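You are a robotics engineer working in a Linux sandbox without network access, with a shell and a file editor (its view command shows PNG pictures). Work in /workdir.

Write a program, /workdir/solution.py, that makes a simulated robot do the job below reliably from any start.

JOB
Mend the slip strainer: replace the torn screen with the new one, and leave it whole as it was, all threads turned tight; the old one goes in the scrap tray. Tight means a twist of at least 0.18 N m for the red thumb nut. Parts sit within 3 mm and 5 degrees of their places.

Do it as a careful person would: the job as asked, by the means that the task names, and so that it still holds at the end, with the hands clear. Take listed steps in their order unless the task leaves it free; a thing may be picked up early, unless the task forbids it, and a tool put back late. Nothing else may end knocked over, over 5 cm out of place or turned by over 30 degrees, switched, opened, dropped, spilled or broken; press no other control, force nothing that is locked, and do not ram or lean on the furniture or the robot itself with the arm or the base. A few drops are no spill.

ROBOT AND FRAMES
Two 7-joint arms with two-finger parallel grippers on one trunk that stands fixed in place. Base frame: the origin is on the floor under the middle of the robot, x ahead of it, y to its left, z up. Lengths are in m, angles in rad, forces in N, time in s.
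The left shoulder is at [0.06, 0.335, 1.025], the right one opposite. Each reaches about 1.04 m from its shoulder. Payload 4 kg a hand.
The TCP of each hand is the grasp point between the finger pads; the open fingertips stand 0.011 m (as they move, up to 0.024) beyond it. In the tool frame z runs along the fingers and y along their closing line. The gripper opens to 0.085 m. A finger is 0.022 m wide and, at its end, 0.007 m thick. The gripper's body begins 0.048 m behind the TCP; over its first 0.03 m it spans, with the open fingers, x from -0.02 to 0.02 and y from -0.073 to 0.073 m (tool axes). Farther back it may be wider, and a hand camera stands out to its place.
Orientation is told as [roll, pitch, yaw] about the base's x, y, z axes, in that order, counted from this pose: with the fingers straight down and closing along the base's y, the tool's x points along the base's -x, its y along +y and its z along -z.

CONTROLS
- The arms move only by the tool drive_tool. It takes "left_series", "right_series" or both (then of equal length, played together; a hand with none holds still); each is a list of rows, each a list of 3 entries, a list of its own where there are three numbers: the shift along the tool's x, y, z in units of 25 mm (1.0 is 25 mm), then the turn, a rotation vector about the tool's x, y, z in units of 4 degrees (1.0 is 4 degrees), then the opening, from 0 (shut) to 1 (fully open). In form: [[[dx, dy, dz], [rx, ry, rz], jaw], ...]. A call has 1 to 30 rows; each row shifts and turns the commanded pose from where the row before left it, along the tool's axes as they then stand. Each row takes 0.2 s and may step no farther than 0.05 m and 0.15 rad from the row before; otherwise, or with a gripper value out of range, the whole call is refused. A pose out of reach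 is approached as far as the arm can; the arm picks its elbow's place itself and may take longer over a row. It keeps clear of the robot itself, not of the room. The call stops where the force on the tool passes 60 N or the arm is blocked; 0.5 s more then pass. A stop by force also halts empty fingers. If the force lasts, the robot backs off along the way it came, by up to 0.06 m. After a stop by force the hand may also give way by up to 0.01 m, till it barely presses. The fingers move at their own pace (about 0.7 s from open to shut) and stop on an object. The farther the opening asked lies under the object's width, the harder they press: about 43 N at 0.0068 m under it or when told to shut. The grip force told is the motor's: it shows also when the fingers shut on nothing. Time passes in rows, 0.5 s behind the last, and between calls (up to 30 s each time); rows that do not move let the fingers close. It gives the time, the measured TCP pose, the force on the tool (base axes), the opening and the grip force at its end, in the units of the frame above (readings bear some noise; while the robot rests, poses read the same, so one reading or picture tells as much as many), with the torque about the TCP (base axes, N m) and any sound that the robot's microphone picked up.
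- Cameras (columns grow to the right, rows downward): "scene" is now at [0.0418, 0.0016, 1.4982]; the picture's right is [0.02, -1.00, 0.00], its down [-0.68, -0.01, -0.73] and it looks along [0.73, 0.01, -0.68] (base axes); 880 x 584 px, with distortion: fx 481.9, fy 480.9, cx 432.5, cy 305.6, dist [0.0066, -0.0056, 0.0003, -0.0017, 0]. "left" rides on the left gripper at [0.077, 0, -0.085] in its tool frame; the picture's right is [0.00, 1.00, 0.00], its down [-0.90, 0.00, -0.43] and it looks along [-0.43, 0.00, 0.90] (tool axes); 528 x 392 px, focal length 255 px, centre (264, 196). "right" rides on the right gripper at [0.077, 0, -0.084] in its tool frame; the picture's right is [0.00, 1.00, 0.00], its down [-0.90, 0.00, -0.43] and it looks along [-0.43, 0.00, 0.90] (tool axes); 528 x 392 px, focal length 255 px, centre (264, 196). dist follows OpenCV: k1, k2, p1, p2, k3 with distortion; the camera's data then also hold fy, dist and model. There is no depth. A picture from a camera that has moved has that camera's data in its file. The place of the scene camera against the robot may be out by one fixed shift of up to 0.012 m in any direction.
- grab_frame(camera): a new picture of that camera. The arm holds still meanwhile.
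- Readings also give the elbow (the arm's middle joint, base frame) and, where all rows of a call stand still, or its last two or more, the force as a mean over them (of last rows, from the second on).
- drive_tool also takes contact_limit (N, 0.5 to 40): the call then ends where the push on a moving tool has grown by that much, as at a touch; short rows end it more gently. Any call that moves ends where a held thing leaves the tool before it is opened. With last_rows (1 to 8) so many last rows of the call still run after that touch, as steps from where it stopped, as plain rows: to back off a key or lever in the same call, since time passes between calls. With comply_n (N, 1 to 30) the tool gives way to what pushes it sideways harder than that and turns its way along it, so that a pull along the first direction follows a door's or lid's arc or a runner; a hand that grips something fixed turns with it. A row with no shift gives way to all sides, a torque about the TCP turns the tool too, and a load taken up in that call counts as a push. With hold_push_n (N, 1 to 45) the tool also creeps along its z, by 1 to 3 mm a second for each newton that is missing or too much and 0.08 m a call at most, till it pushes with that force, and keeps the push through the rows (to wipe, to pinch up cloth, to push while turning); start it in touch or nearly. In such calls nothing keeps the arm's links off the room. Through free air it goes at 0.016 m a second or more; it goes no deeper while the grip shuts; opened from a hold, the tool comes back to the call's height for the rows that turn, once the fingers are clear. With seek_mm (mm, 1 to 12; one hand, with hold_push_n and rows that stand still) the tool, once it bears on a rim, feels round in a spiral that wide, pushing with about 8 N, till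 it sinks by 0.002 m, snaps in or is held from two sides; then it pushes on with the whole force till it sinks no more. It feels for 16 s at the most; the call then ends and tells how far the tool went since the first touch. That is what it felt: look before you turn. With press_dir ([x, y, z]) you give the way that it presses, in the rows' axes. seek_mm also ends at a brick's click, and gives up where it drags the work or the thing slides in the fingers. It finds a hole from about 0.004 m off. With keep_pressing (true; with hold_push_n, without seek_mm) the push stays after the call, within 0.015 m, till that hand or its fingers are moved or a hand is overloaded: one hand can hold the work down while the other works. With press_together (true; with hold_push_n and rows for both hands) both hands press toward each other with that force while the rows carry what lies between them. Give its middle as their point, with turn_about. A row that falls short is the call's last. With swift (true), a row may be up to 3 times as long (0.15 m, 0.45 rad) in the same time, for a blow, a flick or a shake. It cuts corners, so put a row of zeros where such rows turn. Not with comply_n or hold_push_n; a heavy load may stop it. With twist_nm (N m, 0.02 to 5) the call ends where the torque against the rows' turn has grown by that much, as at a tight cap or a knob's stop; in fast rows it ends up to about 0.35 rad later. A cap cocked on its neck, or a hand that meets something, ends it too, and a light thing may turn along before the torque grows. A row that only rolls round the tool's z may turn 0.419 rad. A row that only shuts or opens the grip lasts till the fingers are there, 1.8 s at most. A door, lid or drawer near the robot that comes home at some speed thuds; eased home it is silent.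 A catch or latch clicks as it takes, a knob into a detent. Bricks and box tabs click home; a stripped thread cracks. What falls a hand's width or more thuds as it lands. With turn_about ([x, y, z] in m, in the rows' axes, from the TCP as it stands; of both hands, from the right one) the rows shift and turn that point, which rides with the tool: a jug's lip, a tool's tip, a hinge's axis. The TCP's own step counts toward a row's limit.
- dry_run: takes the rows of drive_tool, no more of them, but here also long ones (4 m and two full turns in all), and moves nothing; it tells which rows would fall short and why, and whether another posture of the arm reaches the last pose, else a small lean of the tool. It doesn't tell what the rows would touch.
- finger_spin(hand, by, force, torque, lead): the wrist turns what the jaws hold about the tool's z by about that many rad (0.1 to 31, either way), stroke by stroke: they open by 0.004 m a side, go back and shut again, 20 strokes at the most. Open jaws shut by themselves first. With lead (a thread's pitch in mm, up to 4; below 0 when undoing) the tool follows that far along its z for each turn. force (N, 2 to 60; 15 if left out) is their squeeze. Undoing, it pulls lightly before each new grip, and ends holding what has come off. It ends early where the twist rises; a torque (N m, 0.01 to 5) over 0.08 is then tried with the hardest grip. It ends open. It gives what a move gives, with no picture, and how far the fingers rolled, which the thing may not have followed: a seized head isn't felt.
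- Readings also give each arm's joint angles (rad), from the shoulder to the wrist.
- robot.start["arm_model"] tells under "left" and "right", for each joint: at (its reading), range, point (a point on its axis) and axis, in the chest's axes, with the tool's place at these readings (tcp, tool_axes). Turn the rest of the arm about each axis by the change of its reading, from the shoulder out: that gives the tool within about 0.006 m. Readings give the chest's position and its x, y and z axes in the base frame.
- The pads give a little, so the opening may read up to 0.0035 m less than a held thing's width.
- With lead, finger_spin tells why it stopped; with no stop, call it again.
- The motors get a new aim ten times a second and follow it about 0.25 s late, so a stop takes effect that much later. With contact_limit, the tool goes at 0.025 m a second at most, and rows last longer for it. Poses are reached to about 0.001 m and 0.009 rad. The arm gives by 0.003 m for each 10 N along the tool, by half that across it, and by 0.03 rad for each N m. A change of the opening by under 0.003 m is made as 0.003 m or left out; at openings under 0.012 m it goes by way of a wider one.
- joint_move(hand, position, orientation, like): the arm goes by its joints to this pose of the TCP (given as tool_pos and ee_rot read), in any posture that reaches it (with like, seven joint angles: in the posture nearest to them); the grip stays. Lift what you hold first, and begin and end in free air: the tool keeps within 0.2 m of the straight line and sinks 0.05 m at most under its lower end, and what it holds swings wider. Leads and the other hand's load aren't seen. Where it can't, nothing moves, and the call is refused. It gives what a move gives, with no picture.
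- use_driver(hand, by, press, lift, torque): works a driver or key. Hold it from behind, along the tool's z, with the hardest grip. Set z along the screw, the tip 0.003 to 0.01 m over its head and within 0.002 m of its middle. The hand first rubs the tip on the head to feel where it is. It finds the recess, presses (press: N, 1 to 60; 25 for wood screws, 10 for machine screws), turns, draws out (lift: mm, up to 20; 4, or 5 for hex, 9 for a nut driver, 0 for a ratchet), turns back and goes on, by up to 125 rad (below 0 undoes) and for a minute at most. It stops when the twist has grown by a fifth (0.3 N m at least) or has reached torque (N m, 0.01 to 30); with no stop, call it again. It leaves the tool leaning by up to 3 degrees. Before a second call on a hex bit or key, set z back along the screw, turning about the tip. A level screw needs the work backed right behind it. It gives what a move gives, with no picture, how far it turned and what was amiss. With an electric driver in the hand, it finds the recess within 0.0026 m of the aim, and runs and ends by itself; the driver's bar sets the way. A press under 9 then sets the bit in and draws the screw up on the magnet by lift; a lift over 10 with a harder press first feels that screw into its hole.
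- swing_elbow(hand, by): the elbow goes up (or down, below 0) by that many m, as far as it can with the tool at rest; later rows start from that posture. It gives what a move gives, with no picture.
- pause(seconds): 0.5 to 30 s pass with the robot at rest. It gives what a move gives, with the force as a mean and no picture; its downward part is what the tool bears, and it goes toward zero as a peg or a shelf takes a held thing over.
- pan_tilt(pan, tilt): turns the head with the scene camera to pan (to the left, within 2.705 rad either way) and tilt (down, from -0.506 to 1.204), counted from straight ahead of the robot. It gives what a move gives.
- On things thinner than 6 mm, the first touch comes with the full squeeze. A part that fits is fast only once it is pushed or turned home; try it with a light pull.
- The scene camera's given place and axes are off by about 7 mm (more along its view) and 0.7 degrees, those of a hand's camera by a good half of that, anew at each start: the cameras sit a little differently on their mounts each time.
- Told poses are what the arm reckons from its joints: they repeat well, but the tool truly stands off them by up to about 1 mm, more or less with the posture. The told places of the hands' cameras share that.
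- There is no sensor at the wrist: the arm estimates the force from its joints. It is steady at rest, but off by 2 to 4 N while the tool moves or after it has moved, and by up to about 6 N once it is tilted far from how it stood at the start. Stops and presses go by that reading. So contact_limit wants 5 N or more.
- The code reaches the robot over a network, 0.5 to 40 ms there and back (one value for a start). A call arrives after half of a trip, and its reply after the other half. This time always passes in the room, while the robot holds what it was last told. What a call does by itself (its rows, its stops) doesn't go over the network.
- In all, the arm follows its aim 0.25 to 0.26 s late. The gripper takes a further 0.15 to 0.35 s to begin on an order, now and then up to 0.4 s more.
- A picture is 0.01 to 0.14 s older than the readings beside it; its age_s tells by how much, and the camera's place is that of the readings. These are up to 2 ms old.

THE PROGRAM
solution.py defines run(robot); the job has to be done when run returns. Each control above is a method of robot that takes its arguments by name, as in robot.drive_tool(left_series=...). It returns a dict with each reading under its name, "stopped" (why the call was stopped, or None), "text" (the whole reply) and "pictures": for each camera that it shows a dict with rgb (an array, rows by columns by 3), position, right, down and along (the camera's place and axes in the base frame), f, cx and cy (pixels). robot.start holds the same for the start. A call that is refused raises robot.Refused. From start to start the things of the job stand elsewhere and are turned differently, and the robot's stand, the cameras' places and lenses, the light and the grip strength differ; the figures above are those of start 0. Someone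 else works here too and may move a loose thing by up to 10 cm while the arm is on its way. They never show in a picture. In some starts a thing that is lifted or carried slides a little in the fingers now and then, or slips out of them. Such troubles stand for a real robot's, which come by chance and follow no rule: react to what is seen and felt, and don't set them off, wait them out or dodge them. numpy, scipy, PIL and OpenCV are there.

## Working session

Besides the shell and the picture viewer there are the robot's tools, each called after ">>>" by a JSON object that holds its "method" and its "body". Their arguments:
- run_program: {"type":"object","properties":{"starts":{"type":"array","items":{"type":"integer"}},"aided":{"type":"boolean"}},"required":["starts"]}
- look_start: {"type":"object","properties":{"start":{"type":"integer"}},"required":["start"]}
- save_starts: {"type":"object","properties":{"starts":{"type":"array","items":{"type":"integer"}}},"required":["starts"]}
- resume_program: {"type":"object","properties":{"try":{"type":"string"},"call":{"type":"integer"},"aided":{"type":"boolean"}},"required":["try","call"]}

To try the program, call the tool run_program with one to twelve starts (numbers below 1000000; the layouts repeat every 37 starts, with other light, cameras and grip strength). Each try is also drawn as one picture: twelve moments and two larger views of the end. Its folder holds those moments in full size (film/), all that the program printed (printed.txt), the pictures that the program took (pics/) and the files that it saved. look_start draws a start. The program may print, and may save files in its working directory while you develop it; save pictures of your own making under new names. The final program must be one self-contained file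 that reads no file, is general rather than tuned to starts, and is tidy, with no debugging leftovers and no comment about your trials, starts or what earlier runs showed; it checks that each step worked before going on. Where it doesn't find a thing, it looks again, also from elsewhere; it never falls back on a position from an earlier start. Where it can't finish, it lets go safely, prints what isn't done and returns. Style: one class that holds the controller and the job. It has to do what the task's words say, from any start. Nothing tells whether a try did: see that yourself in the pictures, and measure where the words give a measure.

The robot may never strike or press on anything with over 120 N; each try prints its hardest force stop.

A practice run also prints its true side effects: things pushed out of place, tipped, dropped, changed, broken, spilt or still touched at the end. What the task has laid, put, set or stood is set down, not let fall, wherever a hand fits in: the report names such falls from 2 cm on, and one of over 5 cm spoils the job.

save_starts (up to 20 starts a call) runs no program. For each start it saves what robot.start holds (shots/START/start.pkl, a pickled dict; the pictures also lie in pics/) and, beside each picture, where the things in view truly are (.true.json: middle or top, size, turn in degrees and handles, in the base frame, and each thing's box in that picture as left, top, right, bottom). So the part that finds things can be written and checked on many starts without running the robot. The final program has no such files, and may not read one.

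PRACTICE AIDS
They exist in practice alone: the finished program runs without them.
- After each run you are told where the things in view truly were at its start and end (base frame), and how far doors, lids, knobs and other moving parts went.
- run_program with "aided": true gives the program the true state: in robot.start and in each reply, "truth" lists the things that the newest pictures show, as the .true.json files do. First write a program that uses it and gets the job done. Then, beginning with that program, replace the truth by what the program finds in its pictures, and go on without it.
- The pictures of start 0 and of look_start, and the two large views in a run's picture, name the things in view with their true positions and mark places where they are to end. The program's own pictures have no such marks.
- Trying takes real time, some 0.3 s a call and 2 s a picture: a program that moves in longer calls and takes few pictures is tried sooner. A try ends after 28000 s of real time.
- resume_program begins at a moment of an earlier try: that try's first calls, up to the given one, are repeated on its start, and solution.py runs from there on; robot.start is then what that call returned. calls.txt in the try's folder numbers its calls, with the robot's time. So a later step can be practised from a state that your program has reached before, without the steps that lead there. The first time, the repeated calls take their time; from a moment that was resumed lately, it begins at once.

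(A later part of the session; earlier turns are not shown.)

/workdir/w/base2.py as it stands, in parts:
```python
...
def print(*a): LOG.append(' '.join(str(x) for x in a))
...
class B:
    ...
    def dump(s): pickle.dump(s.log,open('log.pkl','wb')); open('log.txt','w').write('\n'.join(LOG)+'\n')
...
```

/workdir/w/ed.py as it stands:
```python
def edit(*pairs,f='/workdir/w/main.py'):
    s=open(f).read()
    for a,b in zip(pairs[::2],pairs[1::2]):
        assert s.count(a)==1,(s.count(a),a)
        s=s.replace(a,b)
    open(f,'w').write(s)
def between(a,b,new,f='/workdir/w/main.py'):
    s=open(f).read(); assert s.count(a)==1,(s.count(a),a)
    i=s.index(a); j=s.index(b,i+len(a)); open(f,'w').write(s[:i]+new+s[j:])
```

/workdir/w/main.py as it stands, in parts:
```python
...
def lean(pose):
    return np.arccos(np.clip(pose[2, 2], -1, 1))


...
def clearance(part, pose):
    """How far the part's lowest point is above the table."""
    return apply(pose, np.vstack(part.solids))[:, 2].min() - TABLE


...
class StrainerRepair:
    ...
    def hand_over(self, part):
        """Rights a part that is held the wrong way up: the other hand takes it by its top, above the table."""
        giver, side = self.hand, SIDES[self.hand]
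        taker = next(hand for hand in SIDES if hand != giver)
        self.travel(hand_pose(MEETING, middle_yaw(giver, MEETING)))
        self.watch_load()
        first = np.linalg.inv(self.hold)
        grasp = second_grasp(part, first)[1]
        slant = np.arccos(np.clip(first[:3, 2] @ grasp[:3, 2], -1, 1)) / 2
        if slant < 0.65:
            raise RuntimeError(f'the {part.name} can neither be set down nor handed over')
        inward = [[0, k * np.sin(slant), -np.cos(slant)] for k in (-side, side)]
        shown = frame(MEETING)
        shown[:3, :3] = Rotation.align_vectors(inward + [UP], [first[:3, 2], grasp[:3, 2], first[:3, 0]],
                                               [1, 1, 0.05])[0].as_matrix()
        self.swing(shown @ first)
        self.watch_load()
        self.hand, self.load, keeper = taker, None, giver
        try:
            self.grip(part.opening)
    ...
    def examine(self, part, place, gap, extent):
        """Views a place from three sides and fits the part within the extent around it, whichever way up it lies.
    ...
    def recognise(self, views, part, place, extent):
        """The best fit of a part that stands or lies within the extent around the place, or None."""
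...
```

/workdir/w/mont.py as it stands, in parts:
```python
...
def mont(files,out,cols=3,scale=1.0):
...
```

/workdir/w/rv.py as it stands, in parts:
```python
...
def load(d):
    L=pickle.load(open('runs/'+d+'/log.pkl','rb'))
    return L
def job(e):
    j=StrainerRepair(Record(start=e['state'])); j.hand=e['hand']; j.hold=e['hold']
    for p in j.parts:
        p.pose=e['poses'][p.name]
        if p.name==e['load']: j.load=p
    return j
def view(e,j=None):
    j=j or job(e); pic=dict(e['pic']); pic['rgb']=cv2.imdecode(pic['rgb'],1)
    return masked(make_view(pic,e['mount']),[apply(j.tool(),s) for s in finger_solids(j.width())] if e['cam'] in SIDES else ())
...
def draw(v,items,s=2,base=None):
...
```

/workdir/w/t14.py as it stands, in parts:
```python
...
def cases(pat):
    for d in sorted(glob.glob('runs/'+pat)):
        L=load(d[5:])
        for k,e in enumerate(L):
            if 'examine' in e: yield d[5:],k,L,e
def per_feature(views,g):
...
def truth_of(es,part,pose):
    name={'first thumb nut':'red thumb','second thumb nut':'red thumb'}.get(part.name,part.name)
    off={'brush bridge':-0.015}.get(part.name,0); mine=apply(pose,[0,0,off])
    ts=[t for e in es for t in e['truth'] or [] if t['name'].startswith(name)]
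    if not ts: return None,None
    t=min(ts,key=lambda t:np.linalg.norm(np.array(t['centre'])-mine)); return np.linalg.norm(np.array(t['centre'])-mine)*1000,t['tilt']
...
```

>>> {"method": "run_program", "body": {"starts": [1036,1037,1038,1040,1041], "aided": true}}

```text
start 1036: the program ran to its end; ended at 1287 s after 532 calls; force stops 0; side effects: none; picture: runs/022_start1036/film.png
truly, at the start (base frame, m): strainer stand middle [0.599, 0.046, 0.811], turned -90.0 degrees; new screen middle [0.769, 0.131, 0.76], turned 48.0 degrees; brush bridge middle [0.599, 0.046, 0.853], turned -90.0 degrees; red thumb nut middle [0.599, 0.131, 0.876], turned -90.0 degrees; red thumb nut middle [0.599, -0.039, 0.876], turned -90.0 degrees; torn screen middle [0.599, 0.046, 0.827], turned -90.0 degrees; mend scrap top [0.65, -0.228, 0.744], turned -90.0 degrees; square rod middle [0.605, 0.324, 0.781], turned -90.0 degrees; square rod middle [0.605, 0.36, 0.781], turned -90.0 degrees; square rod middle [0.605, 0.396, 0.781], turned -90.0 degrees; rod block middle [0.605, 0.36, 0.752], turned -90.0 degrees; scrap tray middle [0.65, -0.228, 0.754], turned -90.0 degrees
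truly, at the end (base frame, m): strainer stand middle [0.594, 0.043, 0.811], turned -92.0 degrees; new screen middle [0.771, 0.129, 0.76], turned 48.0 degrees; brush bridge middle [0.594, 0.043, 0.853], turned -92.0 degrees; red thumb nut middle [0.657, -0.123, 0.754], turned -141.0 degrees; red thumb nut middle [0.59, -0.042, 0.876], turned -92.0 degrees; torn screen middle [0.594, 0.043, 0.827], turned -92.0 degrees; mend scrap top [0.65, -0.231, 0.744], turned -89.0 degrees; scrap tray middle [0.65, -0.231, 0.754], turned -89.0 degrees; leaflet middle [0.984, 0.005, 0.873], turned -91.0 degrees
again the left hand met something on its way down
again the first thumb nut is not where it was set down
again the first thumb nut is not where it was
again the right hand met something on its way down
again the left hand met something on its way down
again the right hand met something on its way down
again the left hand met something on its way down
ile "solution.py", line 1709, in tidy
    raise RuntimeError('not tidied')
RuntimeError: not tidied

calls 532 time 1287 cpu 124

start 1037: the program ran to its end; ended at 597 s after 202 calls; force stops 0; side effects: mend nut is still touched; picture: runs/022_start1037/film.png
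truly, at the start (base frame, m): strainer stand middle [0.6, 0.117, 0.811], turned -95.0 degrees; new screen middle [0.764, 0.062, 0.76], turned -14.0 degrees; brush bridge middle [0.6, 0.117, 0.853], turned -95.0 degrees; red thumb nut middle [0.608, 0.202, 0.876], turned -95.0 degrees; red thumb nut middle [0.593, 0.033, 0.876], turned -95.0 degrees; torn screen middle [0.6, 0.117, 0.827], turned -95.0 degrees; mend scrap top [0.65, -0.228, 0.744], turned -90.0 degrees; square rod middle [0.605, 0.324, 0.781], turned -90.0 degrees; square rod middle [0.605, 0.36, 0.781], turned -90.0 degrees; square rod middle [0.605, 0.396, 0.781], turned -90.0 degrees; scrap tray middle [0.65, -0.228, 0.754], turned -90.0 degrees; rod block middle [0.605, 0.36, 0.752], turned -90.0 degrees
truly, at the end (base frame, m): strainer stand middle [0.6, 0.117, 0.811], turned -95.0 degrees; new screen middle [0.764, 0.062, 0.76], turned -14.0 degrees; brush bridge middle [0.6, 0.117, 0.853], turned -95.0 degrees; red thumb nut middle [0.608, 0.202, 0.876], turned -95.0 degrees; red thumb nut middle [0.563, -0.017, 1.109], turned -41.0 degrees; torn screen middle [0.6, 0.117, 0.827], turned -95.0 degrees; mend scrap top [0.649, -0.229, 0.744], turned -90.0 degrees; square rod middle [0.605, 0.396, 0.781], turned -90.0 degrees; square rod middle [0.605, 0.36, 0.781], turned -90.0 degrees; scrap tray middle [0.649, -0.229, 0.754], turned -90.0 degrees; rod block middle [0.605, 0.36, 0.752], turned -90.0 degrees
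again the first thumb nut is not where it was
again the right hand met something on its way down
et down nor handed over')
RuntimeError: the first thumb nut can neither be set down nor handed over

calls 202 time 597 cpu 54

start 1038: the program ran to its end; ended at 980 s after 377 calls; force stops 0; side effects: mend nut on the floor; picture: runs/022_start1038/film.png
truly, at the start (base frame, m): strainer stand middle [0.649, 0.096, 0.811], turned -99.0 degrees; new screen middle [0.808, 0.193, 0.76], turned -176.0 degrees; brush bridge middle [0.649, 0.096, 0.853], turned -99.0 degrees; red thumb nut middle [0.662, 0.18, 0.876], turned -99.0 degrees; red thumb nut middle [0.636, 0.012, 0.876], turned -99.0 degrees; torn screen middle [0.649, 0.096, 0.827], turned -99.0 degrees; mend scrap top [0.7, -0.178, 0.744], turned -90.0 degrees; square rod middle [0.655, 0.374, 0.781], turned -90.0 degrees; square rod middle [0.655, 0.41, 0.781], turned -90.0 degrees; square rod middle [0.655, 0.446, 0.781], turned -90.0 degrees; rod block middle [0.655, 0.41, 0.752], turned -90.0 degrees; upturned bud vase middle [0.795, 0.41, 0.799], turned -90.0 degrees; scrap tray middle [0.7, -0.178, 0.754], turned -90.0 degrees
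truly, at the end (base frame, m): strainer stand middle [0.649, 0.096, 0.811], turned -99.0 degrees; new screen middle [0.808, 0.193, 0.76], turned -176.0 degrees; brush bridge middle [0.65, 0.096, 0.853], turned -98.0 degrees; red thumb nut middle [0.662, 0.18, 0.876], turned -99.0 degrees; red thumb nut middle [0.641, -0.062, 0.014], turned -62.0 degrees; torn screen middle [0.649, 0.096, 0.827], turned -99.0 degrees; mend scrap top [0.7, -0.178, 0.744], turned -90.0 degrees; upturned bud vase middle [0.795, 0.41, 0.799], turned -90.0 degrees; square rod middle [0.655, 0.446, 0.781], turned -90.0 degrees; square rod middle [0.655, 0.41, 0.781], turned -90.0 degrees; chuck plate middle [0.77, 0.605, 0.753], turned -90.0 degrees; bisque collar middle [0.795, 0.41, 0.755], turned -90.0 degrees; square rod middle [0.655, 0.374, 0.781], turned -90.0 degrees; rod block middle [0.655, 0.41, 0.752], turned -90.0 degrees; leaflet middle [1.024, 0.605, 0.873], turned -90.0 degrees
r(f'the {part.name} is nowhere to be seen')
RuntimeError: the first thumb nut is nowhere to be seen

calls 377 time 980 cpu 81

start 1040: the program ran to its end; ended at 1281 s after 535 calls; force stops 0; side effects: mend nut on the floor; picture: runs/022_start1040/film.png
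truly, at the start (base frame, m): strainer stand middle [0.603, 0.025, 0.811], turned -75.0 degrees; new screen middle [0.718, 0.238, 0.76], turned 12.0 degrees; brush bridge middle [0.603, 0.025, 0.853], turned -75.0 degrees; red thumb nut middle [0.58, 0.107, 0.876], turned -75.0 degrees; red thumb nut middle [0.625, -0.057, 0.876], turned -75.0 degrees; torn screen middle [0.603, 0.025, 0.827], turned -75.0 degrees; mend scrap top [0.65, -0.228, 0.744], turned -90.0 degrees; square rod middle [0.605, 0.324, 0.781], turned -90.0 degrees; square rod middle [0.605, 0.36, 0.781], turned -90.0 degrees; square rod middle [0.605, 0.396, 0.781], turned -90.0 degrees; rod block middle [0.605, 0.36, 0.752], turned -90.0 degrees; upturned bud vase middle [0.745, 0.36, 0.799], turned -90.0 degrees; scrap tray middle [0.65, -0.228, 0.754], turned -90.0 degrees; bisque collar middle [0.745, 0.36, 0.755], turned -90.0 degrees
truly, at the end (base frame, m): strainer stand middle [0.602, 0.025, 0.811], turned -75.0 degrees; new screen middle [0.718, 0.238, 0.76], turned 12.0 degrees; brush bridge middle [0.602, 0.025, 0.853], turned -75.0 degrees; red thumb nut middle [0.624, -0.057, 0.876], turned -75.0 degrees; torn screen middle [0.602, 0.025, 0.827], turned -75.0 degrees; mend scrap top [0.65, -0.228, 0.744], turned -90.0 degrees; scrap tray middle [0.65, -0.228, 0.754], turned -90.0 degrees; square rod middle [0.605, 0.397, 0.781], turned -90.0 degrees; square rod middle [0.605, 0.361, 0.781], turned -90.0 degrees; rod block middle [0.605, 0.361, 0.752], turned -90.0 degrees; square rod middle [0.605, 0.325, 0.781], turned -90.0 degrees
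r(f'the {part.name} is nowhere to be seen')
RuntimeError: the first thumb nut is nowhere to be seen

calls 535 time 1281 cpu 105

start 1041: the program ran to its end; ended at 308 s after 58 calls; force stops 0; side effects: none; picture: runs/022_start1041/film.png
truly, at the start (base frame, m): strainer stand middle [0.633, 0.022, 0.811], turned -90.0 degrees; new screen middle [0.824, 0.179, 0.76], turned 33.0 degrees; brush bridge middle [0.633, 0.022, 0.853], turned -90.0 degrees; red thumb nut middle [0.634, 0.107, 0.876], turned -90.0 degrees; red thumb nut middle [0.633, -0.063, 0.876], turned -90.0 degrees; torn screen middle [0.633, 0.022, 0.827], turned -90.0 degrees; mend scrap top [0.724, -0.221, 0.744], turned 134.0 degrees; square rod middle [0.655, 0.274, 0.781], turned -90.0 degrees; square rod middle [0.655, 0.31, 0.781], turned -90.0 degrees; square rod middle [0.655, 0.346, 0.781], turned -90.0 degrees; rod block middle [0.655, 0.31, 0.752], turned -90.0 degrees
truly, at the end (base frame, m): strainer stand middle [0.633, 0.022, 0.811], turned -90.0 degrees; new screen middle [0.824, 0.179, 0.76], turned 33.0 degrees; brush bridge middle [0.633, 0.022, 0.853], turned -90.0 degrees; red thumb nut middle [0.684, 0.135, 0.753], turned -127.0 degrees; red thumb nut middle [0.633, -0.063, 0.876], turned -90.0 degrees; torn screen middle [0.633, 0.022, 0.827], turned -90.0 degrees; mend scrap top [0.724, -0.221, 0.744], turned 134.0 degrees; square rod middle [0.655, 0.274, 0.781], turned -90.0 degrees; square rod middle [0.655, 0.31, 0.781], turned -90.0 degrees; rod block middle [0.655, 0.31, 0.752], turned -90.0 degrees; square rod middle [0.655, 0.346, 0.781], turned -90.0 degrees; upturned bud vase middle [0.795, 0.31, 0.799], turned -90.0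 degrees; bisque collar middle [0.795, 0.31, 0.755], turned -90.0 degrees; chuck plate middle [0.77, 0.505, 0.753], turned -90.0 degrees; scrap tray middle [0.724, -0.221, 0.754], turned 134.0 degrees
name} slipped out of the fingers')
InterruptedError: the first thumb nut slipped out of the fingers

calls 58 time 308 cpu 22
```

```bash
cd /workdir; cat > w/brief.sh <<'EOF'
#!/bin/bash
grep -n "TOSS\|DROP\|= examine\|!! [a-z_]* [IR][a-z]*Error\|= plan_righting\|> hand_over\|= set_down\|REFUSED\|^> advance" runs/$1/log.txt | awk '/!!/{if(b)next; b=1; print; next} {b=0} /examine.*False/{f++; if(f>1) next} !/examine.*False/{f=0} {print}' | sed 's/  */ /g; s/thumb nut/nut/; s/InterruptedError//; s/([0-9.]*s)//' | cut -c1-${2:-140}
EOF
chmod +x w/brief.sh; for s in 1036 1037 1038 1040; do echo == $s; w/brief.sh 022_start$s; done
```

```text
== 1036
48:> advance first nut table
129: = set_down True 
174:TOSS first nut [0.6719 0.2147 0.9716 y-84 l48.6]
191: = examine first nut False [0.6719 0.2147 0.9716 y-84 l48.6] ERR [72.9, 253.7, 95.6] yaw 5.7 tilt 0 
234: = examine first nut True [0.7375 0.0109 0.7484 y10 l3.0] ERR [-1.5, -1.1, 0.4] yaw -0.5 tilt 0 
250: = examine first nut True [0.7384 0.0114 0.7480 y-34 l0.0] ERR [-0.6, -0.6, 0.0] yaw 0.8 tilt 0 
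288:TOSS first nut [0.6726 0.2132 0.9759 y-84 l35.1]
309: = examine first nut True [0.7233 0.1841 0.7510 y-164 l31.6] ERR [0.3, -0.9, -0.0] yaw 4.4 tilt 34 
325: = examine first nut True [0.7235 0.1844 0.7511 y152 l34.7] ERR [0.5, -0.6, 0.1] yaw 5.0 tilt 34 
326:> advance first nut table
344: !! close_in  the left hand met something on its way down
361: = examine first nut True [0.7238 0.1829 0.7508 y-165 l28.1] ERR [-0.2, -1.1, -0.2] yaw 2.4 tilt 29 
376: = examine first nut True [0.7235 0.1836 0.7508 y-155 l28.9] ERR [-0.5, -0.4, -0.2] yaw 11.8 tilt 29 
377:> advance first nut table
443: = set_down True 
488:TOSS first nut [0.6719 0.2150 0.9704 y140 l47.5]
505: = examine first nut False [0.6719 0.2150 0.9704 y140 l47.5] ERR [72.9, 254.0, 94.4] yaw 5.1 tilt 0 
550: = examine first nut True [0.6158 -0.0571 0.7560 y-31 l0.0] ERR [-0.2, -0.1, 0.0] yaw -21.8 tilt 0 
565: = examine first nut True [0.6162 -0.0570 0.7560 y-28 l0.0] ERR [0.2, 0.0, 0.0] yaw -19.1 tilt 0 
566:> advance first nut table
637: = set_down True 
643: !! place  the first nut is not where it was set down
659: = examine first nut True [0.5667 -0.1188 0.7480 y-20 l0.0] ERR [0.7, -0.8, 0.0] yaw 6.3 tilt 0 
675: = examine first nut True [0.5666 -0.1188 0.7480 y-26 l0.0] ERR [0.6, -0.8, 0.0] yaw -0.5 tilt 0 
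717:TOSS first nut [0.6211 -0.1138 0.8890 y-67 l41.9]
738: = examine first nut True [0.6574 -0.1247 0.7539 y-26 l84.3] ERR [0.4, -1.7, -0.1] yaw -20.0 tilt 90 
756: = examine first nut True [0.6570 -0.1236 0.7548 y-2 l89.6] ERR [0.0, -0.6, 0.8] yaw 3.5 tilt 90 
757:> advance first nut table
763: = plan_righting right lean 1.16 
776: !! close_in  the first nut is not where it was
794: = examine first nut False [0.6568 -0.1237 0.7548 y-3 l90.0] ERR [-0.2, -0.7, 0.8] yaw 2.6 tilt 90 
820: = examine first nut True [0.6581 -0.1248 0.7541 y107 l86.6] ERR [1.1, -1.8, 0.1] yaw -21.6 tilt 90 
838: = examine first nut True [0.6570 -0.1234 0.7546 y-59 l89.1] ERR [0.0, -0.4, 0.6] yaw -8.3 tilt 90 
839:> advance first nut table
845: = plan_righting right lean 1.26 
861: !! close_in  the right hand met something on its way down
878: = examine first nut True [0.6571 -0.1242 0.7549 y-141 l88.6] ERR [0.1, -1.2, 0.9] yaw -0.2 tilt 90 
896: = examine first nut True [0.6570 -0.1236 0.7548 y170 l88.6] ERR [0.0, -0.6, 0.8] yaw -3.9 tilt 90 
897:> advance first nut table
903: = plan_righting left lean 1.85 
922: !! close_in  the left hand met something on its way down
944: = examine first nut True [0.6571 -0.1238 0.7538 y62 l89.5] ERR [0.1, -0.8, -0.2] yaw -21.6 tilt 90 
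962: = examine first nut True [0.6571 -0.1236 0.7548 y81 l89.2] ERR [0.1, -0.6, 0.8] yaw -2.9 tilt 90 
963:> advance first nut table
969: = plan_righting right lean 1.56 
986: !! close_in  the right hand met something on its way down
1003: = examine first nut True [0.6570 -0.1240 0.7539 y111 l88.8] ERR [-0.0, -1.0, -0.1] yaw -18.4 tilt 90 
1021: = examine first nut True [0.6572 -0.1237 0.7548 y172 l88.7] ERR [0.2, -0.7, 0.8] yaw -2.2 tilt 90 
1022:> advance first nut table
1028: = plan_righting left lean 2.10 
1041: !! close_in  the left hand met something on its way down
== 1037
49:> advance first nut table
129: = set_down True 
173:TOSS first nut [0.6164 -0.0822 0.8476 y25 l41.0]
189: = examine first nut True [0.6147 -0.1126 0.7550 y-95 l82.9] ERR [0.7, -2.6, 1.0] yaw -4.1 tilt 90 
207: = examine first nut True [0.6133 -0.1097 0.7549 y-93 l87.9] ERR [-0.7, 0.3, 0.9] yaw -1.6 tilt 90 
208:> advance first nut table
224: !! close_in  the first nut is not where it was
241: = examine first nut False [0.6132 -0.1097 0.7548 y-93 l88.6] ERR [-83.8, -42.7, 0.8] yaw 3.0 tilt 90 
255: = examine first nut True [0.6955 -0.0673 0.7544 y143 l88.8] ERR [-1.5, -0.3, 0.4] yaw 14.2 tilt 90 
270: = examine first nut True [0.6968 -0.0667 0.7548 y136 l89.2] ERR [-0.2, 0.3, 0.8] yaw 6.7 tilt 90 
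271:> advance first nut table
290: !! close_in  the right hand met something on its way down
307: = examine first nut False [0.6967 -0.0668 0.7547 y135 l89.8] ERR [-0.3, 0.2, 0.7] yaw 6.2 tilt 90 
320: = examine first nut True [0.6975 -0.0659 0.7542 y-22 l89.1] ERR [0.5, 1.1, 0.2] yaw -16.1 tilt 90 
335: = examine first nut True [0.6969 -0.0669 0.7548 y-1 l89.6] ERR [-0.1, 0.1, 0.8] yaw 4.6 tilt 90 
336:> advance first nut table
342: = plan_righting right lean 1.26 
394: = set_down False 
399: > hand_over first nut
406: !! hand_over RuntimeError the first nut can neither be set down nor handed over
== 1038
49:> advance first nut table
141: = set_down True 
184:TOSS first nut [0.6065 -0.0597 0.8720 y71 l48.9]
200: = examine first nut True [0.5591 -0.1892 0.7480 y0 l180.0] ERR [-0.9, 0.8, 0.0] yaw -22.0 tilt 180 
218: = examine first nut True [0.5598 -0.1901 0.7480 y90 l180.0] ERR [-0.2, -0.1, 0.0] yaw -22.0 tilt 180 
219:> advance first nut table
225: = plan_righting right lean 3.14 
256: > hand_over first nut
329: = set_down True 
370:TOSS first nut [0.6046 -0.0636 0.8682 y-19 l45.5]
386: = examine first nut True [0.5542 -0.1867 0.7480 y0 l180.0] ERR [-0.8, 1.3, 0.0] yaw 20.0 tilt 180 
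404: = examine first nut True [0.5552 -0.1876 0.7480 y153 l180.0] ERR [0.2, 0.4, 0.0] yaw -6.6 tilt 180 
405:> advance first nut table
411: = plan_righting right lean 3.14 
442: > hand_over first nut
513: = set_down True 
556:TOSS first nut [0.6039 -0.0647 0.8730 y-19 l51.4]
572: = examine first nut False [0.6039 -0.0647 0.8730 y-19 l51.4] ERR [-58.1, -244.7, -3.0] yaw -10.0 tilt 0 
721: !! find RuntimeError the first nut is nowhere to be seen
== 1040
48:> advance first nut table
116: = set_down False 
140: = set_down True 
185:TOSS first nut [0.5758 0.2022 0.7986 y-88 l41.3]
201: = examine first nut True [0.5617 0.1499 0.7480 y-30 l0.0] ERR [1.7, 0.9, 0.0] yaw 0.1 tilt 0 
217: = examine first nut True [0.5611 0.1499 0.7480 y-30 l0.0] ERR [1.1, 0.9, 0.0] yaw 0.2 tilt 0 
257:TOSS first nut [0.5756 0.1956 0.8063 y-42 l18.5]
273: = examine first nut True [0.5203 0.1645 0.7480 y0 l180.0] ERR [1.3, 0.5, 0.0] yaw -21.0 tilt 180 
290: = examine first nut True [0.5197 0.1644 0.7480 y0 l180.0] ERR [0.7, 0.4, 0.0] yaw -21.0 tilt 180 
291:> advance first nut table
297: = plan_righting right lean 3.14 
333: > hand_over first nut
410: = set_down True 
454:TOSS first nut [0.5756 0.2035 0.7978 y-42 l43.8]
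471: = examine first nut True [0.5786 0.1539 0.7480 y0 l180.0] ERR [1.6, -0.1, 0.0] yaw -2.0 tilt 180 
488: = examine first nut True [0.5781 0.1538 0.7480 y0 l180.0] ERR [1.1, -0.2, 0.0] yaw -2.0 tilt 180 
489:> advance first nut table
495: = plan_righting left lean 2.59 
527: > hand_over first nut
606: = set_down True 
650:TOSS first nut [0.5468 0.2192 0.8748 y-14 l57.4]
670: = examine first nut True [0.6323 0.2819 0.7551 y177 l101.5] ERR [0.3, -2.1, 1.1] yaw 21.9 tilt 90 
687: = examine first nut True [0.6323 0.2840 0.7539 y178 l91.4] ERR [0.3, 0.0, -0.1] yaw -22.3 tilt 90 
688:> advance first nut table
694: = plan_righting left lean 2.00 
726: > hand_over first nut
805: = set_down True 
849:TOSS first nut [0.5407 0.2105 0.8589 y-58 l47.9]
869: = examine first nut False [0.5407 0.2105 0.8589 y-58 l47.9] ERR [-83.3, 267.5, -17.1] yaw 17.0 tilt 0 
1008: !! find RuntimeError the first nut is nowhere to be seen
```

```bash
cd /workdir; p(){ sed -n $2p runs/$1/log.txt | grep -v "\. fit" | sed 's/  */ /g' | cut -c1-190; echo; }; p 022_start1036 757,776; p 022_start1036 845,861;  p 022_start1036 903,922; p 022_start1037 208,224; p 022_start1037 271,290; p 022_start1037 336,406
```

```text
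> advance first thumb nut table
 > pick first thumb nut table
 = plan brush bridge table left lean 0.00 [0.6800 0.2500 0.7960 y0 l0.0] (0.4s)
 = plan first thumb nut table None (0.5s)
 = plan brush bridge table left lean 0.00 [0.6800 0.2500 0.7960 y0 l0.0] (0.4s)
 = plan first thumb nut table None (0.5s)
 = plan_righting right lean 1.16 (0.8s)
 > close_in first thumb nut
 #396 drive_ r14 t 977 [ 0.6598 -0.1324 0.8783] [-0.05 -0.4 2.29] F [-2. 1. 0.] w 0.0447 j7 -0.98 
 #397 drive_ r3 t 978 [ 0.6584 -0.1334 0.8648] [-0.04 -0.4 2.28] F [-1. 2. 2.] w 0.0447 j7 -0.98 
 #398 look right (pic 112)
 = track first thumb nut True [0.6568 -0.1237 0.7548 y-3 l90.0] ERR [-0.2, -0.7, 0.8] yaw 2.6 tilt 90 (0.0s)
 #399 drive_ r13 {'contact_limit': 8} t 981 [ 0.6612 -0.1304 0.8041] [-0.04 -0.4 2.28] F [-1. 0. 2.] w 0.0447 j7 -0.95 
 #400 drive_ r3 t 982 [ 0.6609 -0.1311 0.8048] [-0.05 -0.41 2.28] F [-1. 1. 1.] w 0.0447 j7 -0.94 
 #401 drive_ r3 t 983 [ 0.6608 -0.1319 0.8044] [-0.04 -0.41 2.27] F [-1. 0. 2.] w 0.0447 j7 -0.95 
 #402 look right (pic 113)
 = track first thumb nut False [0.6568 -0.1237 0.7548 y-3 l90.0] ERR [-0.2, -0.7, 0.8] yaw 2.6 tilt 90 (0.0s)
 !! close_in InterruptedError the first thumb nut is not where it was

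 = plan_righting right lean 1.26 (1.0s)
 > close_in first thumb nut
 #434 drive_ r18 t 1064 [ 0.6605 -0.1203 0.8689] [-0.17 0.3 -0.92] F [-1. 0. -0.] w 0.0447 j7 1.85 
 #435 drive_ r3 t 1065 [ 0.661 -0.1201 0.8631] [-0.18 0.29 -0.93] F [-1. 1. 2.] w 0.0447 j7 1.83 
 #436 look right (pic 126)
 = track first thumb nut True [0.6568 -0.1234 0.7546 y-60 l89.3] ERR [-0.2, -0.4, 0.6] yaw -9.0 tilt 90 (0.0s)
 #437 drive_ r12 {'contact_limit': 8} t 1068 [ 0.6666 -0.1234 0.8031] [-0.17 0.3 -0.94] F [-1. 1. 1.] w 0.0447 j7 1.83 
 #438 drive_ r3 t 1069 [ 0.6677 -0.1232 0.8042] [-0.18 0.29 -0.94] F [-2. 2. -0.] w 0.0447 j7 1.84 
 #439 drive_ r3 t 1070 [ 0.6666 -0.1224 0.8034] [-0.16 0.3 -0.93] F [-1. 1. 2.] w 0.0447 j7 1.82 
 #440 look right (pic 127)
 = track first thumb nut True [0.6569 -0.1231 0.7546 y-59 l89.5] ERR [-0.1, -0.1, 0.6] yaw -8.2 tilt 90 (0.0s)
 #441 drive_ r3 t 1071 [ 0.6669 -0.1228 0.8038] [-0.17 0.3 -0.92] F [-2. 1. 2.] w 0.0447 j7 1.86 
 #442 drive_ r7 {'contact_limit': 8} t 1073 [ 0.6649 -0.1248 0.7872] [-0.17 0.3 -0.92] F [-2. -0. 3.] w 0.0452 j7 1.85 stopped in row 7 (right hand): the force on the tool changed by as much
 #443 drive_ r4 t 1074 [ 0.6669 -0.1226 0.8034] [-0.17 0.3 -0.92] F [-2. 0. 0.] w 0.0447 j7 1.86 
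 !! close_in InterruptedError the right hand met something on its way down

 = plan_righting left lean 1.85 (0.9s)
 > park
 #462 drive_ r14 t 1120 [ 0.6151 -0.1402 1.0404] [-0. 0.35 -2.8 ] F [-2. 1. -1.] w 0.0848 j7 -0.47 
 #463 drive_ r24 t 1126 [ 0.3601 -0.6003 1.041 ] [ 0. -0. -1.5] F [-1. 2. 0.] w 0.0848 j7 1.50 
 > close_in first thumb nut
 #464 drive_ l30 t 1132 [ 0.6474 -0.0862 1.0389] [0.1 0.28 2.28] F [-2. 2. 1.] w 0.0452 j7 0.50 
 #465 drive_ l3 t 1134 [ 0.6569 -0.1083 1.039 ] [0.1 0.3 2.31] F [-0. 0. -0.] w 0.0452 j7 0.38 
 #466 drive_ l14 t 1137 [ 0.6608 -0.1117 0.8635] [0.1 0.3 2.31] F [-1. -1. 1.] w 0.0452 j7 0.68 
 #467 look left (pic 134)
 = track first thumb nut True [0.6573 -0.1241 0.7548 y169 l89.1] ERR [0.3, -1.1, 0.8] yaw -5.3 tilt 90 (0.0s)
 #468 drive_ l12 {'contact_limit': 8} t 1140 [ 0.6575 -0.1163 0.8039] [0.1 0.29 2.29] F [-1. 0. 0.] w 0.0452 j7 0.74 
 #469 drive_ l3 t 1141 [ 0.6575 -0.116 0.8046] [0.1 0.29 2.28] F [-1. -1. 1.] w 0.0452 j7 0.74 
 #470 look left (pic 135)
 = track first thumb nut True [0.6575 -0.1239 0.7547 y169 l89.6] ERR [0.5, -0.9, 0.7] yaw -4.8 tilt 90 (0.0s)
 #471 drive_ l3 t 1142 [ 0.6574 -0.1161 0.8044] [0.1 0.28 2.29] F [0. 0. 1.] w 0.0452 j7 0.72 
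 #472 drive_ l7 {'contact_limit': 8} t 1144 [ 0.6571 -0.1177 0.7847] [0.1 0.28 2.3 ] F [-2. 0. 1.] w 0.0452 j7 0.72 stopped in row 7 (left hand): the force on the tool changed by as much as 
 #473 drive_ l4 t 1146 [ 0.6567 -0.1162 0.8041] [0.1 0.28 2.29] F [-1. 1. -1.] w 0.0452 j7 0.72 
 !! close_in InterruptedError the left hand met something on its way down

> advance first thumb nut table
 > pick first thumb nut table
 = plan brush bridge table left lean 0.00 [0.7200 0.2400 0.7960 y165 l0.0] (0.4s)
 = plan first thumb nut table right lean 0.73 [0.5900 -0.0600 0.7480 y60 l0.0] (0.6s)
 > close_in first thumb nut
 #113 drive_ r4 t 419 [ 0.5723 -0.1295 0.8601] [-0. 0.35 -2.76] F [ 0. 1. -0.] w 0.0853 j7 0.16 
 #114 drive_ r20 t 423 [ 0.6096 -0.1402 0.8599] [ 0.31 0.77 -0.57] F [ 0. -0. -1.] w 0.0452 j7 2.15 
 #115 look right (pic 29)
 = track first thumb nut True [0.6132 -0.1097 0.7548 y-93 l88.6] ERR [-0.8, 0.3, 0.8] yaw -2.0 tilt 90 (0.0s)
 #116 drive_ r12 {'contact_limit': 8} t 426 [ 0.6192 -0.1304 0.8019] [ 0.33 0.78 -0.56] F [-0. 0. 1.] w 0.0452 j7 2.21 
 #117 drive_ r3 t 427 [ 0.6192 -0.1304 0.8018] [ 0.31 0.79 -0.57] F [0. 0. 0.] w 0.0452 j7 2.20 
 #118 drive_ r3 t 428 [ 0.6188 -0.1303 0.8013] [ 0.32 0.79 -0.56] F [ 0. 0. -1.] w 0.0452 j7 2.20 
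 #119 look right (pic 30)
 = track first thumb nut False [0.6132 -0.1097 0.7548 y-93 l88.6] ERR [-83.8, -42.7, 0.8] yaw 3.0 tilt 90 (0.0s)
 !! close_in InterruptedError the first thumb nut is not where it was

> advance first thumb nut table
 > pick first thumb nut table
 = plan brush bridge table left lean 0.00 [0.7200 0.2400 0.7960 y165 l0.0] (0.4s)
 = plan first thumb nut table right lean 0.76 [0.5900 -0.0600 0.7480 y-90 l0.0] (0.6s)
 > close_in first thumb nut
 #142 drive_ r3 t 484 [ 0.654 -0.0855 0.8553] [ 0. 0.34 -2.74] F [-0. -0. 1.] w 0.0853 j7 -0.53 
 #143 drive_ r19 t 488 [ 0.6792 -0.1056 0.8553] [ 0.51 0.74 -0.52] F [-1. -1. -1.] w 0.0452 j7 2.06 
 #144 look right (pic 40)
 = track first thumb nut True [0.6968 -0.0665 0.7547 y136 l89.7] ERR [-0.2, 0.5, 0.7] yaw 6.9 tilt 90 (0.0s)
 #145 drive_ r12 {'contact_limit': 8} t 491 [ 0.6954 -0.0922 0.8002] [ 0.5 0.74 -0.51] F [-1. -0. -0.] w 0.0452 j7 2.19 
 #146 drive_ r3 t 492 [ 0.6963 -0.0922 0.8001] [ 0.5 0.74 -0.51] F [-1. -0. -1.] w 0.0452 j7 2.19 
 #147 look right (pic 41)
 = track first thumb nut True [0.6967 -0.0668 0.7547 y135 l89.8] ERR [-0.3, 0.2, 0.7] yaw 6.2 tilt 90 (0.0s)
 #148 drive_ r3 t 493 [ 0.6954 -0.0923 0.7991] [ 0.5 0.74 -0.52] F [-1. -1. -1.] w 0.0452 j7 2.17 
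 #149 drive_ r3 t 494 [ 0.6961 -0.0924 0.7999] [ 0.49 0.74 -0.54] F [-1. -1. -2.] w 0.0452 j7 2.16 
 #150 drive_ r6 {'contact_limit': 8} t 496 [ 0.7 -0.0877 0.7781] [ 0.5 0.74 -0.52] F [-1. 0. -1.] w 0.0452 j7 2.23 stopped in row 6 (right hand): the force on the tool changed by as much as 
 #151 drive_ r5 t 498 [ 0.6964 -0.0923 0.8001] [ 0.5 0.74 -0.53] F [-1. -1. -2.] w 0.0452 j7 2.16 
 !! close_in InterruptedError the right hand met something on its way down

> advance first thumb nut table
 > pick first thumb nut table
 = plan brush bridge table left lean 0.00 [0.7200 0.2400 0.7960 y165 l0.0] (0.4s)
 = plan first thumb nut table None (0.5s)
 = plan brush bridge table left lean 0.00 [0.7200 0.2400 0.7960 y165 l0.0] (0.4s)
 = plan first thumb nut table None (0.5s)
 = plan_righting right lean 1.26 (0.9s)
 > close_in first thumb nut
 #173 drive_ r4 t 554 [ 0.6558 -0.0831 0.8645] [ 0. 0.35 -2.74] F [ 0. 1. -2.] w 0.0853 j7 -0.84 
 #174 drive_ r18 t 558 [ 0.6954 -0.0765 0.8646] [ 0.06 0.3 -0.86] F [-0. -1. -1.] w 0.0452 j7 1.71 
 #175 look right (pic 51)
 = track first thumb nut True [0.6969 -0.0668 0.7548 y-1 l89.7] ERR [-0.1, 0.2, 0.8] yaw 4.5 tilt 90 (0.0s)
 #176 drive_ r13 {'contact_limit': 8} t 561 [ 0.6984 -0.0741 0.8045] [ 0.07 0.3 -0.85] F [ 1. 0. -1.] w 0.0452 j7 1.69 
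 #177 drive_ r3 t 562 [ 0.6983 -0.0735 0.8047] [ 0.07 0.3 -0.85] F [ 0. -0. -1.] w 0.0452 j7 1.69 
 #178 look right (pic 52)
 = track first thumb nut True [0.6966 -0.0667 0.7548 y-1 l89.6] ERR [-0.4, 0.3, 0.8] yaw 5.3 tilt 90 (0.0s)
 #179 drive_ r3 t 563 [ 0.6984 -0.0736 0.8046] [ 0.07 0.31 -0.84] F [ 0. -1. -1.] w 0.0452 j7 1.71 
 #180 drive_ r3 t 564 [ 0.6985 -0.0733 0.8039] [ 0.07 0.3 -0.84] F [ 1. -1. -1.] w 0.0452 j7 1.71 
 #181 drive_ r6 {'contact_limit': 8} t 566 [ 0.6989 -0.0719 0.7744] [ 0.07 0.3 -0.84] F [ 0. -0. 1.] w 0.0452 j7 1.70 
 #182 drive_ r3 t 567 [ 0.6991 -0.0722 0.7742] [ 0.06 0.3 -0.85] F [ 0. -0. 0.] w 0.0452 j7 1.72 
 #183 drive_ r3 t 568 [ 0.7003 -0.0722 0.7745] [ 0.07 0.3 -0.83] F [ 0. -0. 1.] w 0.0452 j7 1.72 
 #184 look right (pic 53)
 = track first thumb nut True [0.6966 -0.0667 0.7548 y-2 l89.6] ERR [-0.4, 0.3, 0.8] yaw 4.1 tilt 90 (0.0s)
 = close_in True (0.3s)
 #185 drive_ r5 t 570 [ 0.7003 -0.0722 0.7745] [ 0.07 0.3 -0.84] F [ 0. -0. 1.] w 0.0281 j7 1.72 
 > place first thumb nut table
 #186 drive_ r6 t 572 [ 0.6999 -0.0731 0.793 ] [ 0.07 0.3 -0.84] F [ 1. -1. -1.] w 0.0281 j7 1.72 
 #187 look right (pic 54)
 = watch_load [0.6966 -0.0675 0.7715 y1 l89.7] ERR [-0.4, 0.5, -0.5] yaw 5.2 tilt 90 hold [-0.0001 -0.0002 0.0224] (0.2s)
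 = plan brush bridge table left lean 0.00 [0.7200 0.2400 0.7960 y165 l0.0] (0.4s)
 = choose_goal table [0.5500 -0.0600 0.7508 y15 l27.0] (0.6s)
 > set_down first thumb nut table
 #188 drive_ r3 t 574 [ 0.7 -0.0729 0.7957] [ 0.07 0.3 -0.84] F [ 0. -1. -1.] w 0.0281 j7 1.72 
 #189 drive_ r9 t 576 [ 0.536 -0.0511 0.7963] [ 0.07 0.3 -0.83] F [1. 0. 1.] w 0.0281 j7 1.10 
 #190 drive_ r3 t 577 [ 0.5362 -0.0511 0.7906] [ 0.07 0.3 -0.83] F [1. 1. 1.] w 0.0281 j7 1.10 
 #191 drive_ r4 t 578 [ 0.5361 -0.0517 0.8136] [ 0.07 0.3 -0.83] F [ 0. 1. -1.] w 0.0281 j7 1.10 
 #192 drive_ r12 t 581 [ 0.5364 -0.0516 0.8141] [ 0.01 -0.8 -0.55] F [0. 3. 1.] w 0.0281 j7 0.62 
 #193 look right (pic 55)
 = watch_load [0.5504 -0.0599 0.7985 y15 l28.1] ERR [1.4, 0.1, -0.5] yaw 2.7 tilt 27 hold [-0. 0. 0.0225] (0.2s)
 #194 drive_ r4 t 583 [ 0.5356 -0.0517 0.7908] [ 0.02 -0.8 -0.56] F [1. 2. 2.] w 0.0281 j7 0.58 
 #195 look right (pic 56)
 = watch_load [0.5496 -0.0600 0.7753 y15 l27.5] ERR [1.6, -0.0, -0.7] yaw 2.8 tilt 27 hold [-0.0003 -0.0001 0.0225] (0.2s)
 #196 drive_ r3 t 584 [ 0.5356 -0.0517 0.7909] [ 0.02 -0.81 -0.55] F [0. 2. 2.] w 0.0281 j7 0.58 
 #197 drive_ r3 {'contact_limit': 8} t 585 [ 0.536 -0.0513 0.778 ] [ 0.03 -0.8 -0.56] F [1. 2. 2.] w 0.0281 j7 0.56 
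 #198 drive_ r3 t 586 [ 0.5359 -0.0512 0.778 ] [ 0.02 -0.81 -0.56] F [1. 2. 1.] w 0.0281 j7 0.56 
 #199 look right (pic 57)
 = watch_load [0.5409 -0.0542 0.7692 y14 l2.7] ERR [-8.1, 5.8, 6.2] yaw 2.3 tilt 27 hold [ 0.0023 -0.0001 0.0103] (0.2s)
 = set_down False (0.6s)
 = plan brush bridge table left lean 0.00 [0.7200 0.2400 0.7960 y165 l0.0] (0.4s)
 = choose_goal table None (0.5s)
 = plan brush bridge table left lean 0.00 [0.7200 0.2400 0.7960 y165 l0.0] (0.4s)
 = choose_goal table None (0.6s)
 > hand_over first thumb nut
 #200 drive_ r26 t 593 [ 0.5362 -0.0527 1.1299] [ 0.02 -0.81 -0.56] F [0. 2. 0.] w 0.0281 j7 1.24 
 #201 drive_ r18 t 597 [ 0.5633 -0.017 1.1303] [ 0. -0. -2.27] F [-1. 0. 1.] w 0.0281 j7 0.21 
 #202 look right (pic 58)
 = watch_load [0.5627 -0.0173 1.1075 y-84 l73.5] ERR [-0.3, -0.3, -1.5] yaw 2.1 tilt 73 hold [-0.0005 -0.0003 0.0228] (0.2s)
 !! hand_over RuntimeError the first thumb nut can neither be set down nor handed over
```

```bash
cd /workdir/w && python3 - <<'EOF'
from ed import *
edit('''        if slant < 0.65:
            raise RuntimeError(f'the {part.name} can neither be set down nor handed over')
''','''        if slant < 0.65:
            return
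''')
EOF
cd /workdir; cat > w/t23.py <<'EOF'
from t14 import *
out=[]
for pat in ('01[1-8]*','020*'):
  for d,k,L,e in cases(pat):
    x=e['examine']
    if 'brush' not in x['part']: continue
    es=L[k-x['count']+1:k+1]
    ts=[t for a in es for t in a['truth'] or [] if t['name'].startswith('brush')]
    if ts and np.linalg.norm(np.array(ts[0]['centre'][:2])-x['place'][:2])<x['extent']+0.03:
        print(d,k,x['extent'],ts[0]['centre'],ts[0]['tilt'],ts[0]['yaw'])
        out.append((d,k,es))
pickle.dump(out,open('w/bridge_cases.pkl','wb'))
EOF
python3 w/t23.py
```

```text
015_start1004 44 0.17 [0.676, 0.22, 0.793] 29 -88.0
015_start1004 47 0.03 [0.676, 0.22, 0.793] 29 -88.0
015_start1004 64 0.17 [0.665, 0.211, 0.793] 18 -81.0
015_start1004 67 0.03 [0.665, 0.211, 0.793] 18 -81.0
015_start1004 83 0.17 [0.696, 0.183, 0.781] 0 79.0
015_start1004 86 0.03 [0.696, 0.183, 0.781] 0 79.0
015_start1004 93 0.17 [0.659, 0.153, 0.786] 8 -53.0
015_start1004 96 0.03 [0.659, 0.153, 0.786] 8 -53.0
015_start1007 44 0.17 [0.618, 0.202, 0.781] 0 -89.0
015_start1007 47 0.03 [0.618, 0.202, 0.781] 0 -89.0
015_start1007 54 0.17 [0.695, 0.176, 0.781] 0 -77.0
015_start1007 57 0.03 [0.695, 0.176, 0.781] 0 -77.0
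015_start1007 64 0.17 [0.55, 0.204, 0.769] 117 -128.0
015_start1007 67 0.03 [0.55, 0.204, 0.769] 117 -128.0
015_start1007 73 0.17 [0.55, 0.204, 0.769] 117 -128.0
015_start1007 76 0.03 [0.55, 0.204, 0.769] 117 -128.0
015_start1007 107 0.17 [0.66, 0.19, 0.781] 0 -91.0
015_start1007 110 0.03 [0.66, 0.19, 0.781] 0 -91.0
015_start1009 44 0.17 [0.649, -0.082, 0.781] 0 -114.0
015_start1009 47 0.03 [0.649, -0.082, 0.781] 0 -114.0
015_start1009 54 0.17 [0.575, -0.085, 0.781] 0 -75.0
015_start1009 57 0.03 [0.575, -0.085, 0.781] 0 -75.0
015_start1009 64 0.17 [0.586, -0.07, 0.785] 6 -57.0
015_start1009 67 0.03 [0.586, -0.07, 0.785] 6 -57.0
015_start1009 84 0.17 [0.562, -0.083, 0.781] 0 -37.0
015_start1009 87 0.03 [0.562, -0.083, 0.781] 0 -37.0
015_start1010 44 0.17 [0.655, 0.258, 0.781] 0 -71.0
015_start1010 47 0.03 [0.655, 0.258, 0.781] 0 -71.0
015_start1010 54 0.17 [0.686, 0.259, 0.781] 0 -80.0
015_start1010 57 0.03 [0.686, 0.259, 0.781] 0 -80.0
015_start1010 64 0.17 [0.67, 0.242, 0.781] 0 -58.0
015_start1010 67 0.03 [0.67, 0.242, 0.781] 0 -58.0Traceback (most recent call last):
  File "/workdir/w/t23.py", line 4, in <module>
    for d,k,L,e in cases(pat):
                   ~~~~~^^^^^
  File "/workdir/w/t14.py", line 5, in cases
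    L=load(d[5:])
  File "/workdir/w/rv.py", line 8, in load
    L=pickle.load(open('runs/'+d+'/log.pkl','rb'))
                  ~~~~^^^^^^^^^^^^^^^^^^^^^^^^^^^
FileNotFoundError: [Errno 2] No such file or directory: 'runs/017_start1019/log.pkl'
```

```bash
cd /workdir; sed -i "s/for pat in ('01\[1-8\]\*','020\*')/for pat in ('015*','018*','020*')/; s/    if ts and np/    if ts and ts[0]['tilt']>25 and np/" w/t23.py; python3 w/t23.py; cat > w/t24.py <<'EOF'
from t14 import *
C=pickle.load(open('w/bridge_cases.pkl','rb')); ims=[]; only=[int(a) for a in sys.argv[1:]]
for n,(d,k,es) in enumerate(C):
    if only and n not in only: continue
    e=es[-1]; x=e['examine']; j=job(e); part=j.bridge; views=[view(a) for a in es]
    g=j.recognise(views,part,x['place'],x['extent'])
    if g:
        err,tilt=truth_of(es,part,g.pose)
        print(n,d,k,x['extent'],'seen %.2f agr %.2f lean %.0f | err %s tilt %s clear %.1f|'%(g.seen,g.agreement,np.degrees(lean(g.pose)),err and round(err,1),tilt,1000*clearance(part,g.pose)),per_feature(views,g)[:60])
    else: print(n,d,k,x['extent'],'none')
    if only: ims+=[draw(v,[(part,g.pose)] if g else [],1) for v in views]
if ims: mont(ims,'w/a.png',3)
EOF
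python3 w/t24.py
```

```text
015_start1004 44 0.17 [0.676, 0.22, 0.793] 29 -88.0
015_start1004 47 0.03 [0.676, 0.22, 0.793] 29 -88.0
015_start1007 64 0.17 [0.55, 0.204, 0.769] 117 -128.0
015_start1007 67 0.03 [0.55, 0.204, 0.769] 117 -128.0
015_start1007 73 0.17 [0.55, 0.204, 0.769] 117 -128.0
015_start1007 76 0.03 [0.55, 0.204, 0.769] 117 -128.0Traceback (most recent call last):
  File "/workdir/w/t23.py", line 4, in <module>
    for d,k,L,e in cases(pat):
                   ~~~~~^^^^^
  File "/workdir/w/t14.py", line 5, in cases
    L=load(d[5:])
  File "/workdir/w/rv.py", line 8, in load
    L=pickle.load(open('runs/'+d+'/log.pkl','rb'))
                  ~~~~^^^^^^^^^^^^^^^^^^^^^^^^^^^
FileNotFoundError: [Errno 2] No such file or directory: 'runs/018_start1010/log.pkl'
Traceback (most recent call last):
  File "/workdir/w/t24.py", line 2, in <module>
    C=pickle.load(open('w/bridge_cases.pkl','rb')); ims=[]; only=[int(a) for a in sys.argv[1:]]
                  ~~~~^^^^^^^^^^^^^^^^^^^^^^^^^^^
FileNotFoundError: [Errno 2] No such file or directory: 'w/bridge_cases.pkl'
```

```bash
cd /workdir; sed -i "s/'018\*',//" w/t23.py; python3 w/t23.py >/dev/null; python3 w/t24.py
```

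```text
0 015_start1004 44 0.17 seen 0.71 agr 0.97 lean 28 | err 1.1 tilt 29 clear -0.0| 0.79 0.88 0.36 - 0.79 0.72 0.89 0.75
1 015_start1004 47 0.03 seen 0.73 agr 0.97 lean 29 | err 1.3 tilt 29 clear 0.6| 0.81 0.84 0.39 - 0.91 0.75 0.84 0.79
2 015_start1007 64 0.17 seen 0.41 agr 0.72 lean 120 | err 2.5 tilt 117 clear 1.3| 0.35 0.53 0.31 0.58 0.00 0.76 0.21 0.47
3 015_start1007 67 0.03 seen 0.43 agr 0.72 lean 118 | err 1.2 tilt 117 clear -0.1| 0.42 0.72 0.40 0.47 0.17 0.33 0.08 0.24
4 015_start1007 73 0.17 seen 0.46 agr 0.72 lean 86 | err 15.7 tilt 117 clear -3.1| 0.66 0.04 0.11 0.28 - 0.65 0.00 0.22
5 015_start1007 76 0.03 none
6 020_start1002 35 0.17 seen 0.38 agr 0.75 lean 82 | err 1.4 tilt 82 clear 24.1| 0.27 0.61 0.46 0.25 0.00 0.58 0.06 0.68
7 020_start1002 38 0.03 seen 0.41 agr 0.78 lean 81 | err 5.5 tilt 82 clear 75.0| 0.50 0.56 0.13 0.13 0.00 0.49 0.00 0.36
8 020_start1027 36 0.17 seen 0.25 agr 0.73 lean 89 | err 3.1 tilt 83 clear 38.0| 0.40 0.08 0.19 0.13 0.00 0.13 0.03 0.24
9 020_start1027 39 0.03 none
10 020_start1027 48 0.17 none
11 020_start1027 51 0.17 none
12 020_start1029 37 0.17 none
13 020_start1029 40 0.17 seen 0.38 agr 0.86 lean 111 | err 1.3 tilt 110 clear -5.6| 0.37 0.52 0.29 0.45 0.00 0.43 0.36 0.46
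14 020_start1029 43 0.17 seen 0.36 agr 0.86 lean 113 | err 1.3 tilt 110 clear -5.7| 0.39 0.28 0.36 0.35 0.39 0.65 0.00 0.37
15 020_start1029 46 0.17 seen 0.39 agr 0.82 lean 104 | err 6.7 tilt 110 clear -1.9| 0.48 0.36 0.16 0.09 0.44 0.60 0.50 0.60
16 020_start1029 52 0.03 none
17 020_start1032 96 0.17 seen 0.42 agr 0.79 lean 119 | err 0.8 tilt 117 clear -1.1| 0.43 0.49 0.34 0.51 0.26 0.47 0.00 0.51
18 020_start1032 99 0.03 seen 0.46 agr 0.81 lean 119 | err 1.2 tilt 117 clear -1.2| 0.53 0.54 0.34 0.47 0.00 0.40 0.16 0.25
```

```bash
cd /workdir; python3 w/t24.py 3 5 9 16
```

```text
3 015_start1007 67 0.03 seen 0.43 agr 0.72 lean 118 | err 1.2 tilt 117 clear -0.1| 0.42 0.72 0.40 0.47 0.17 0.33 0.08 0.24
5 015_start1007 76 0.03 none
9 020_start1027 39 0.03 none
16 020_start1029 52 0.03 none
```

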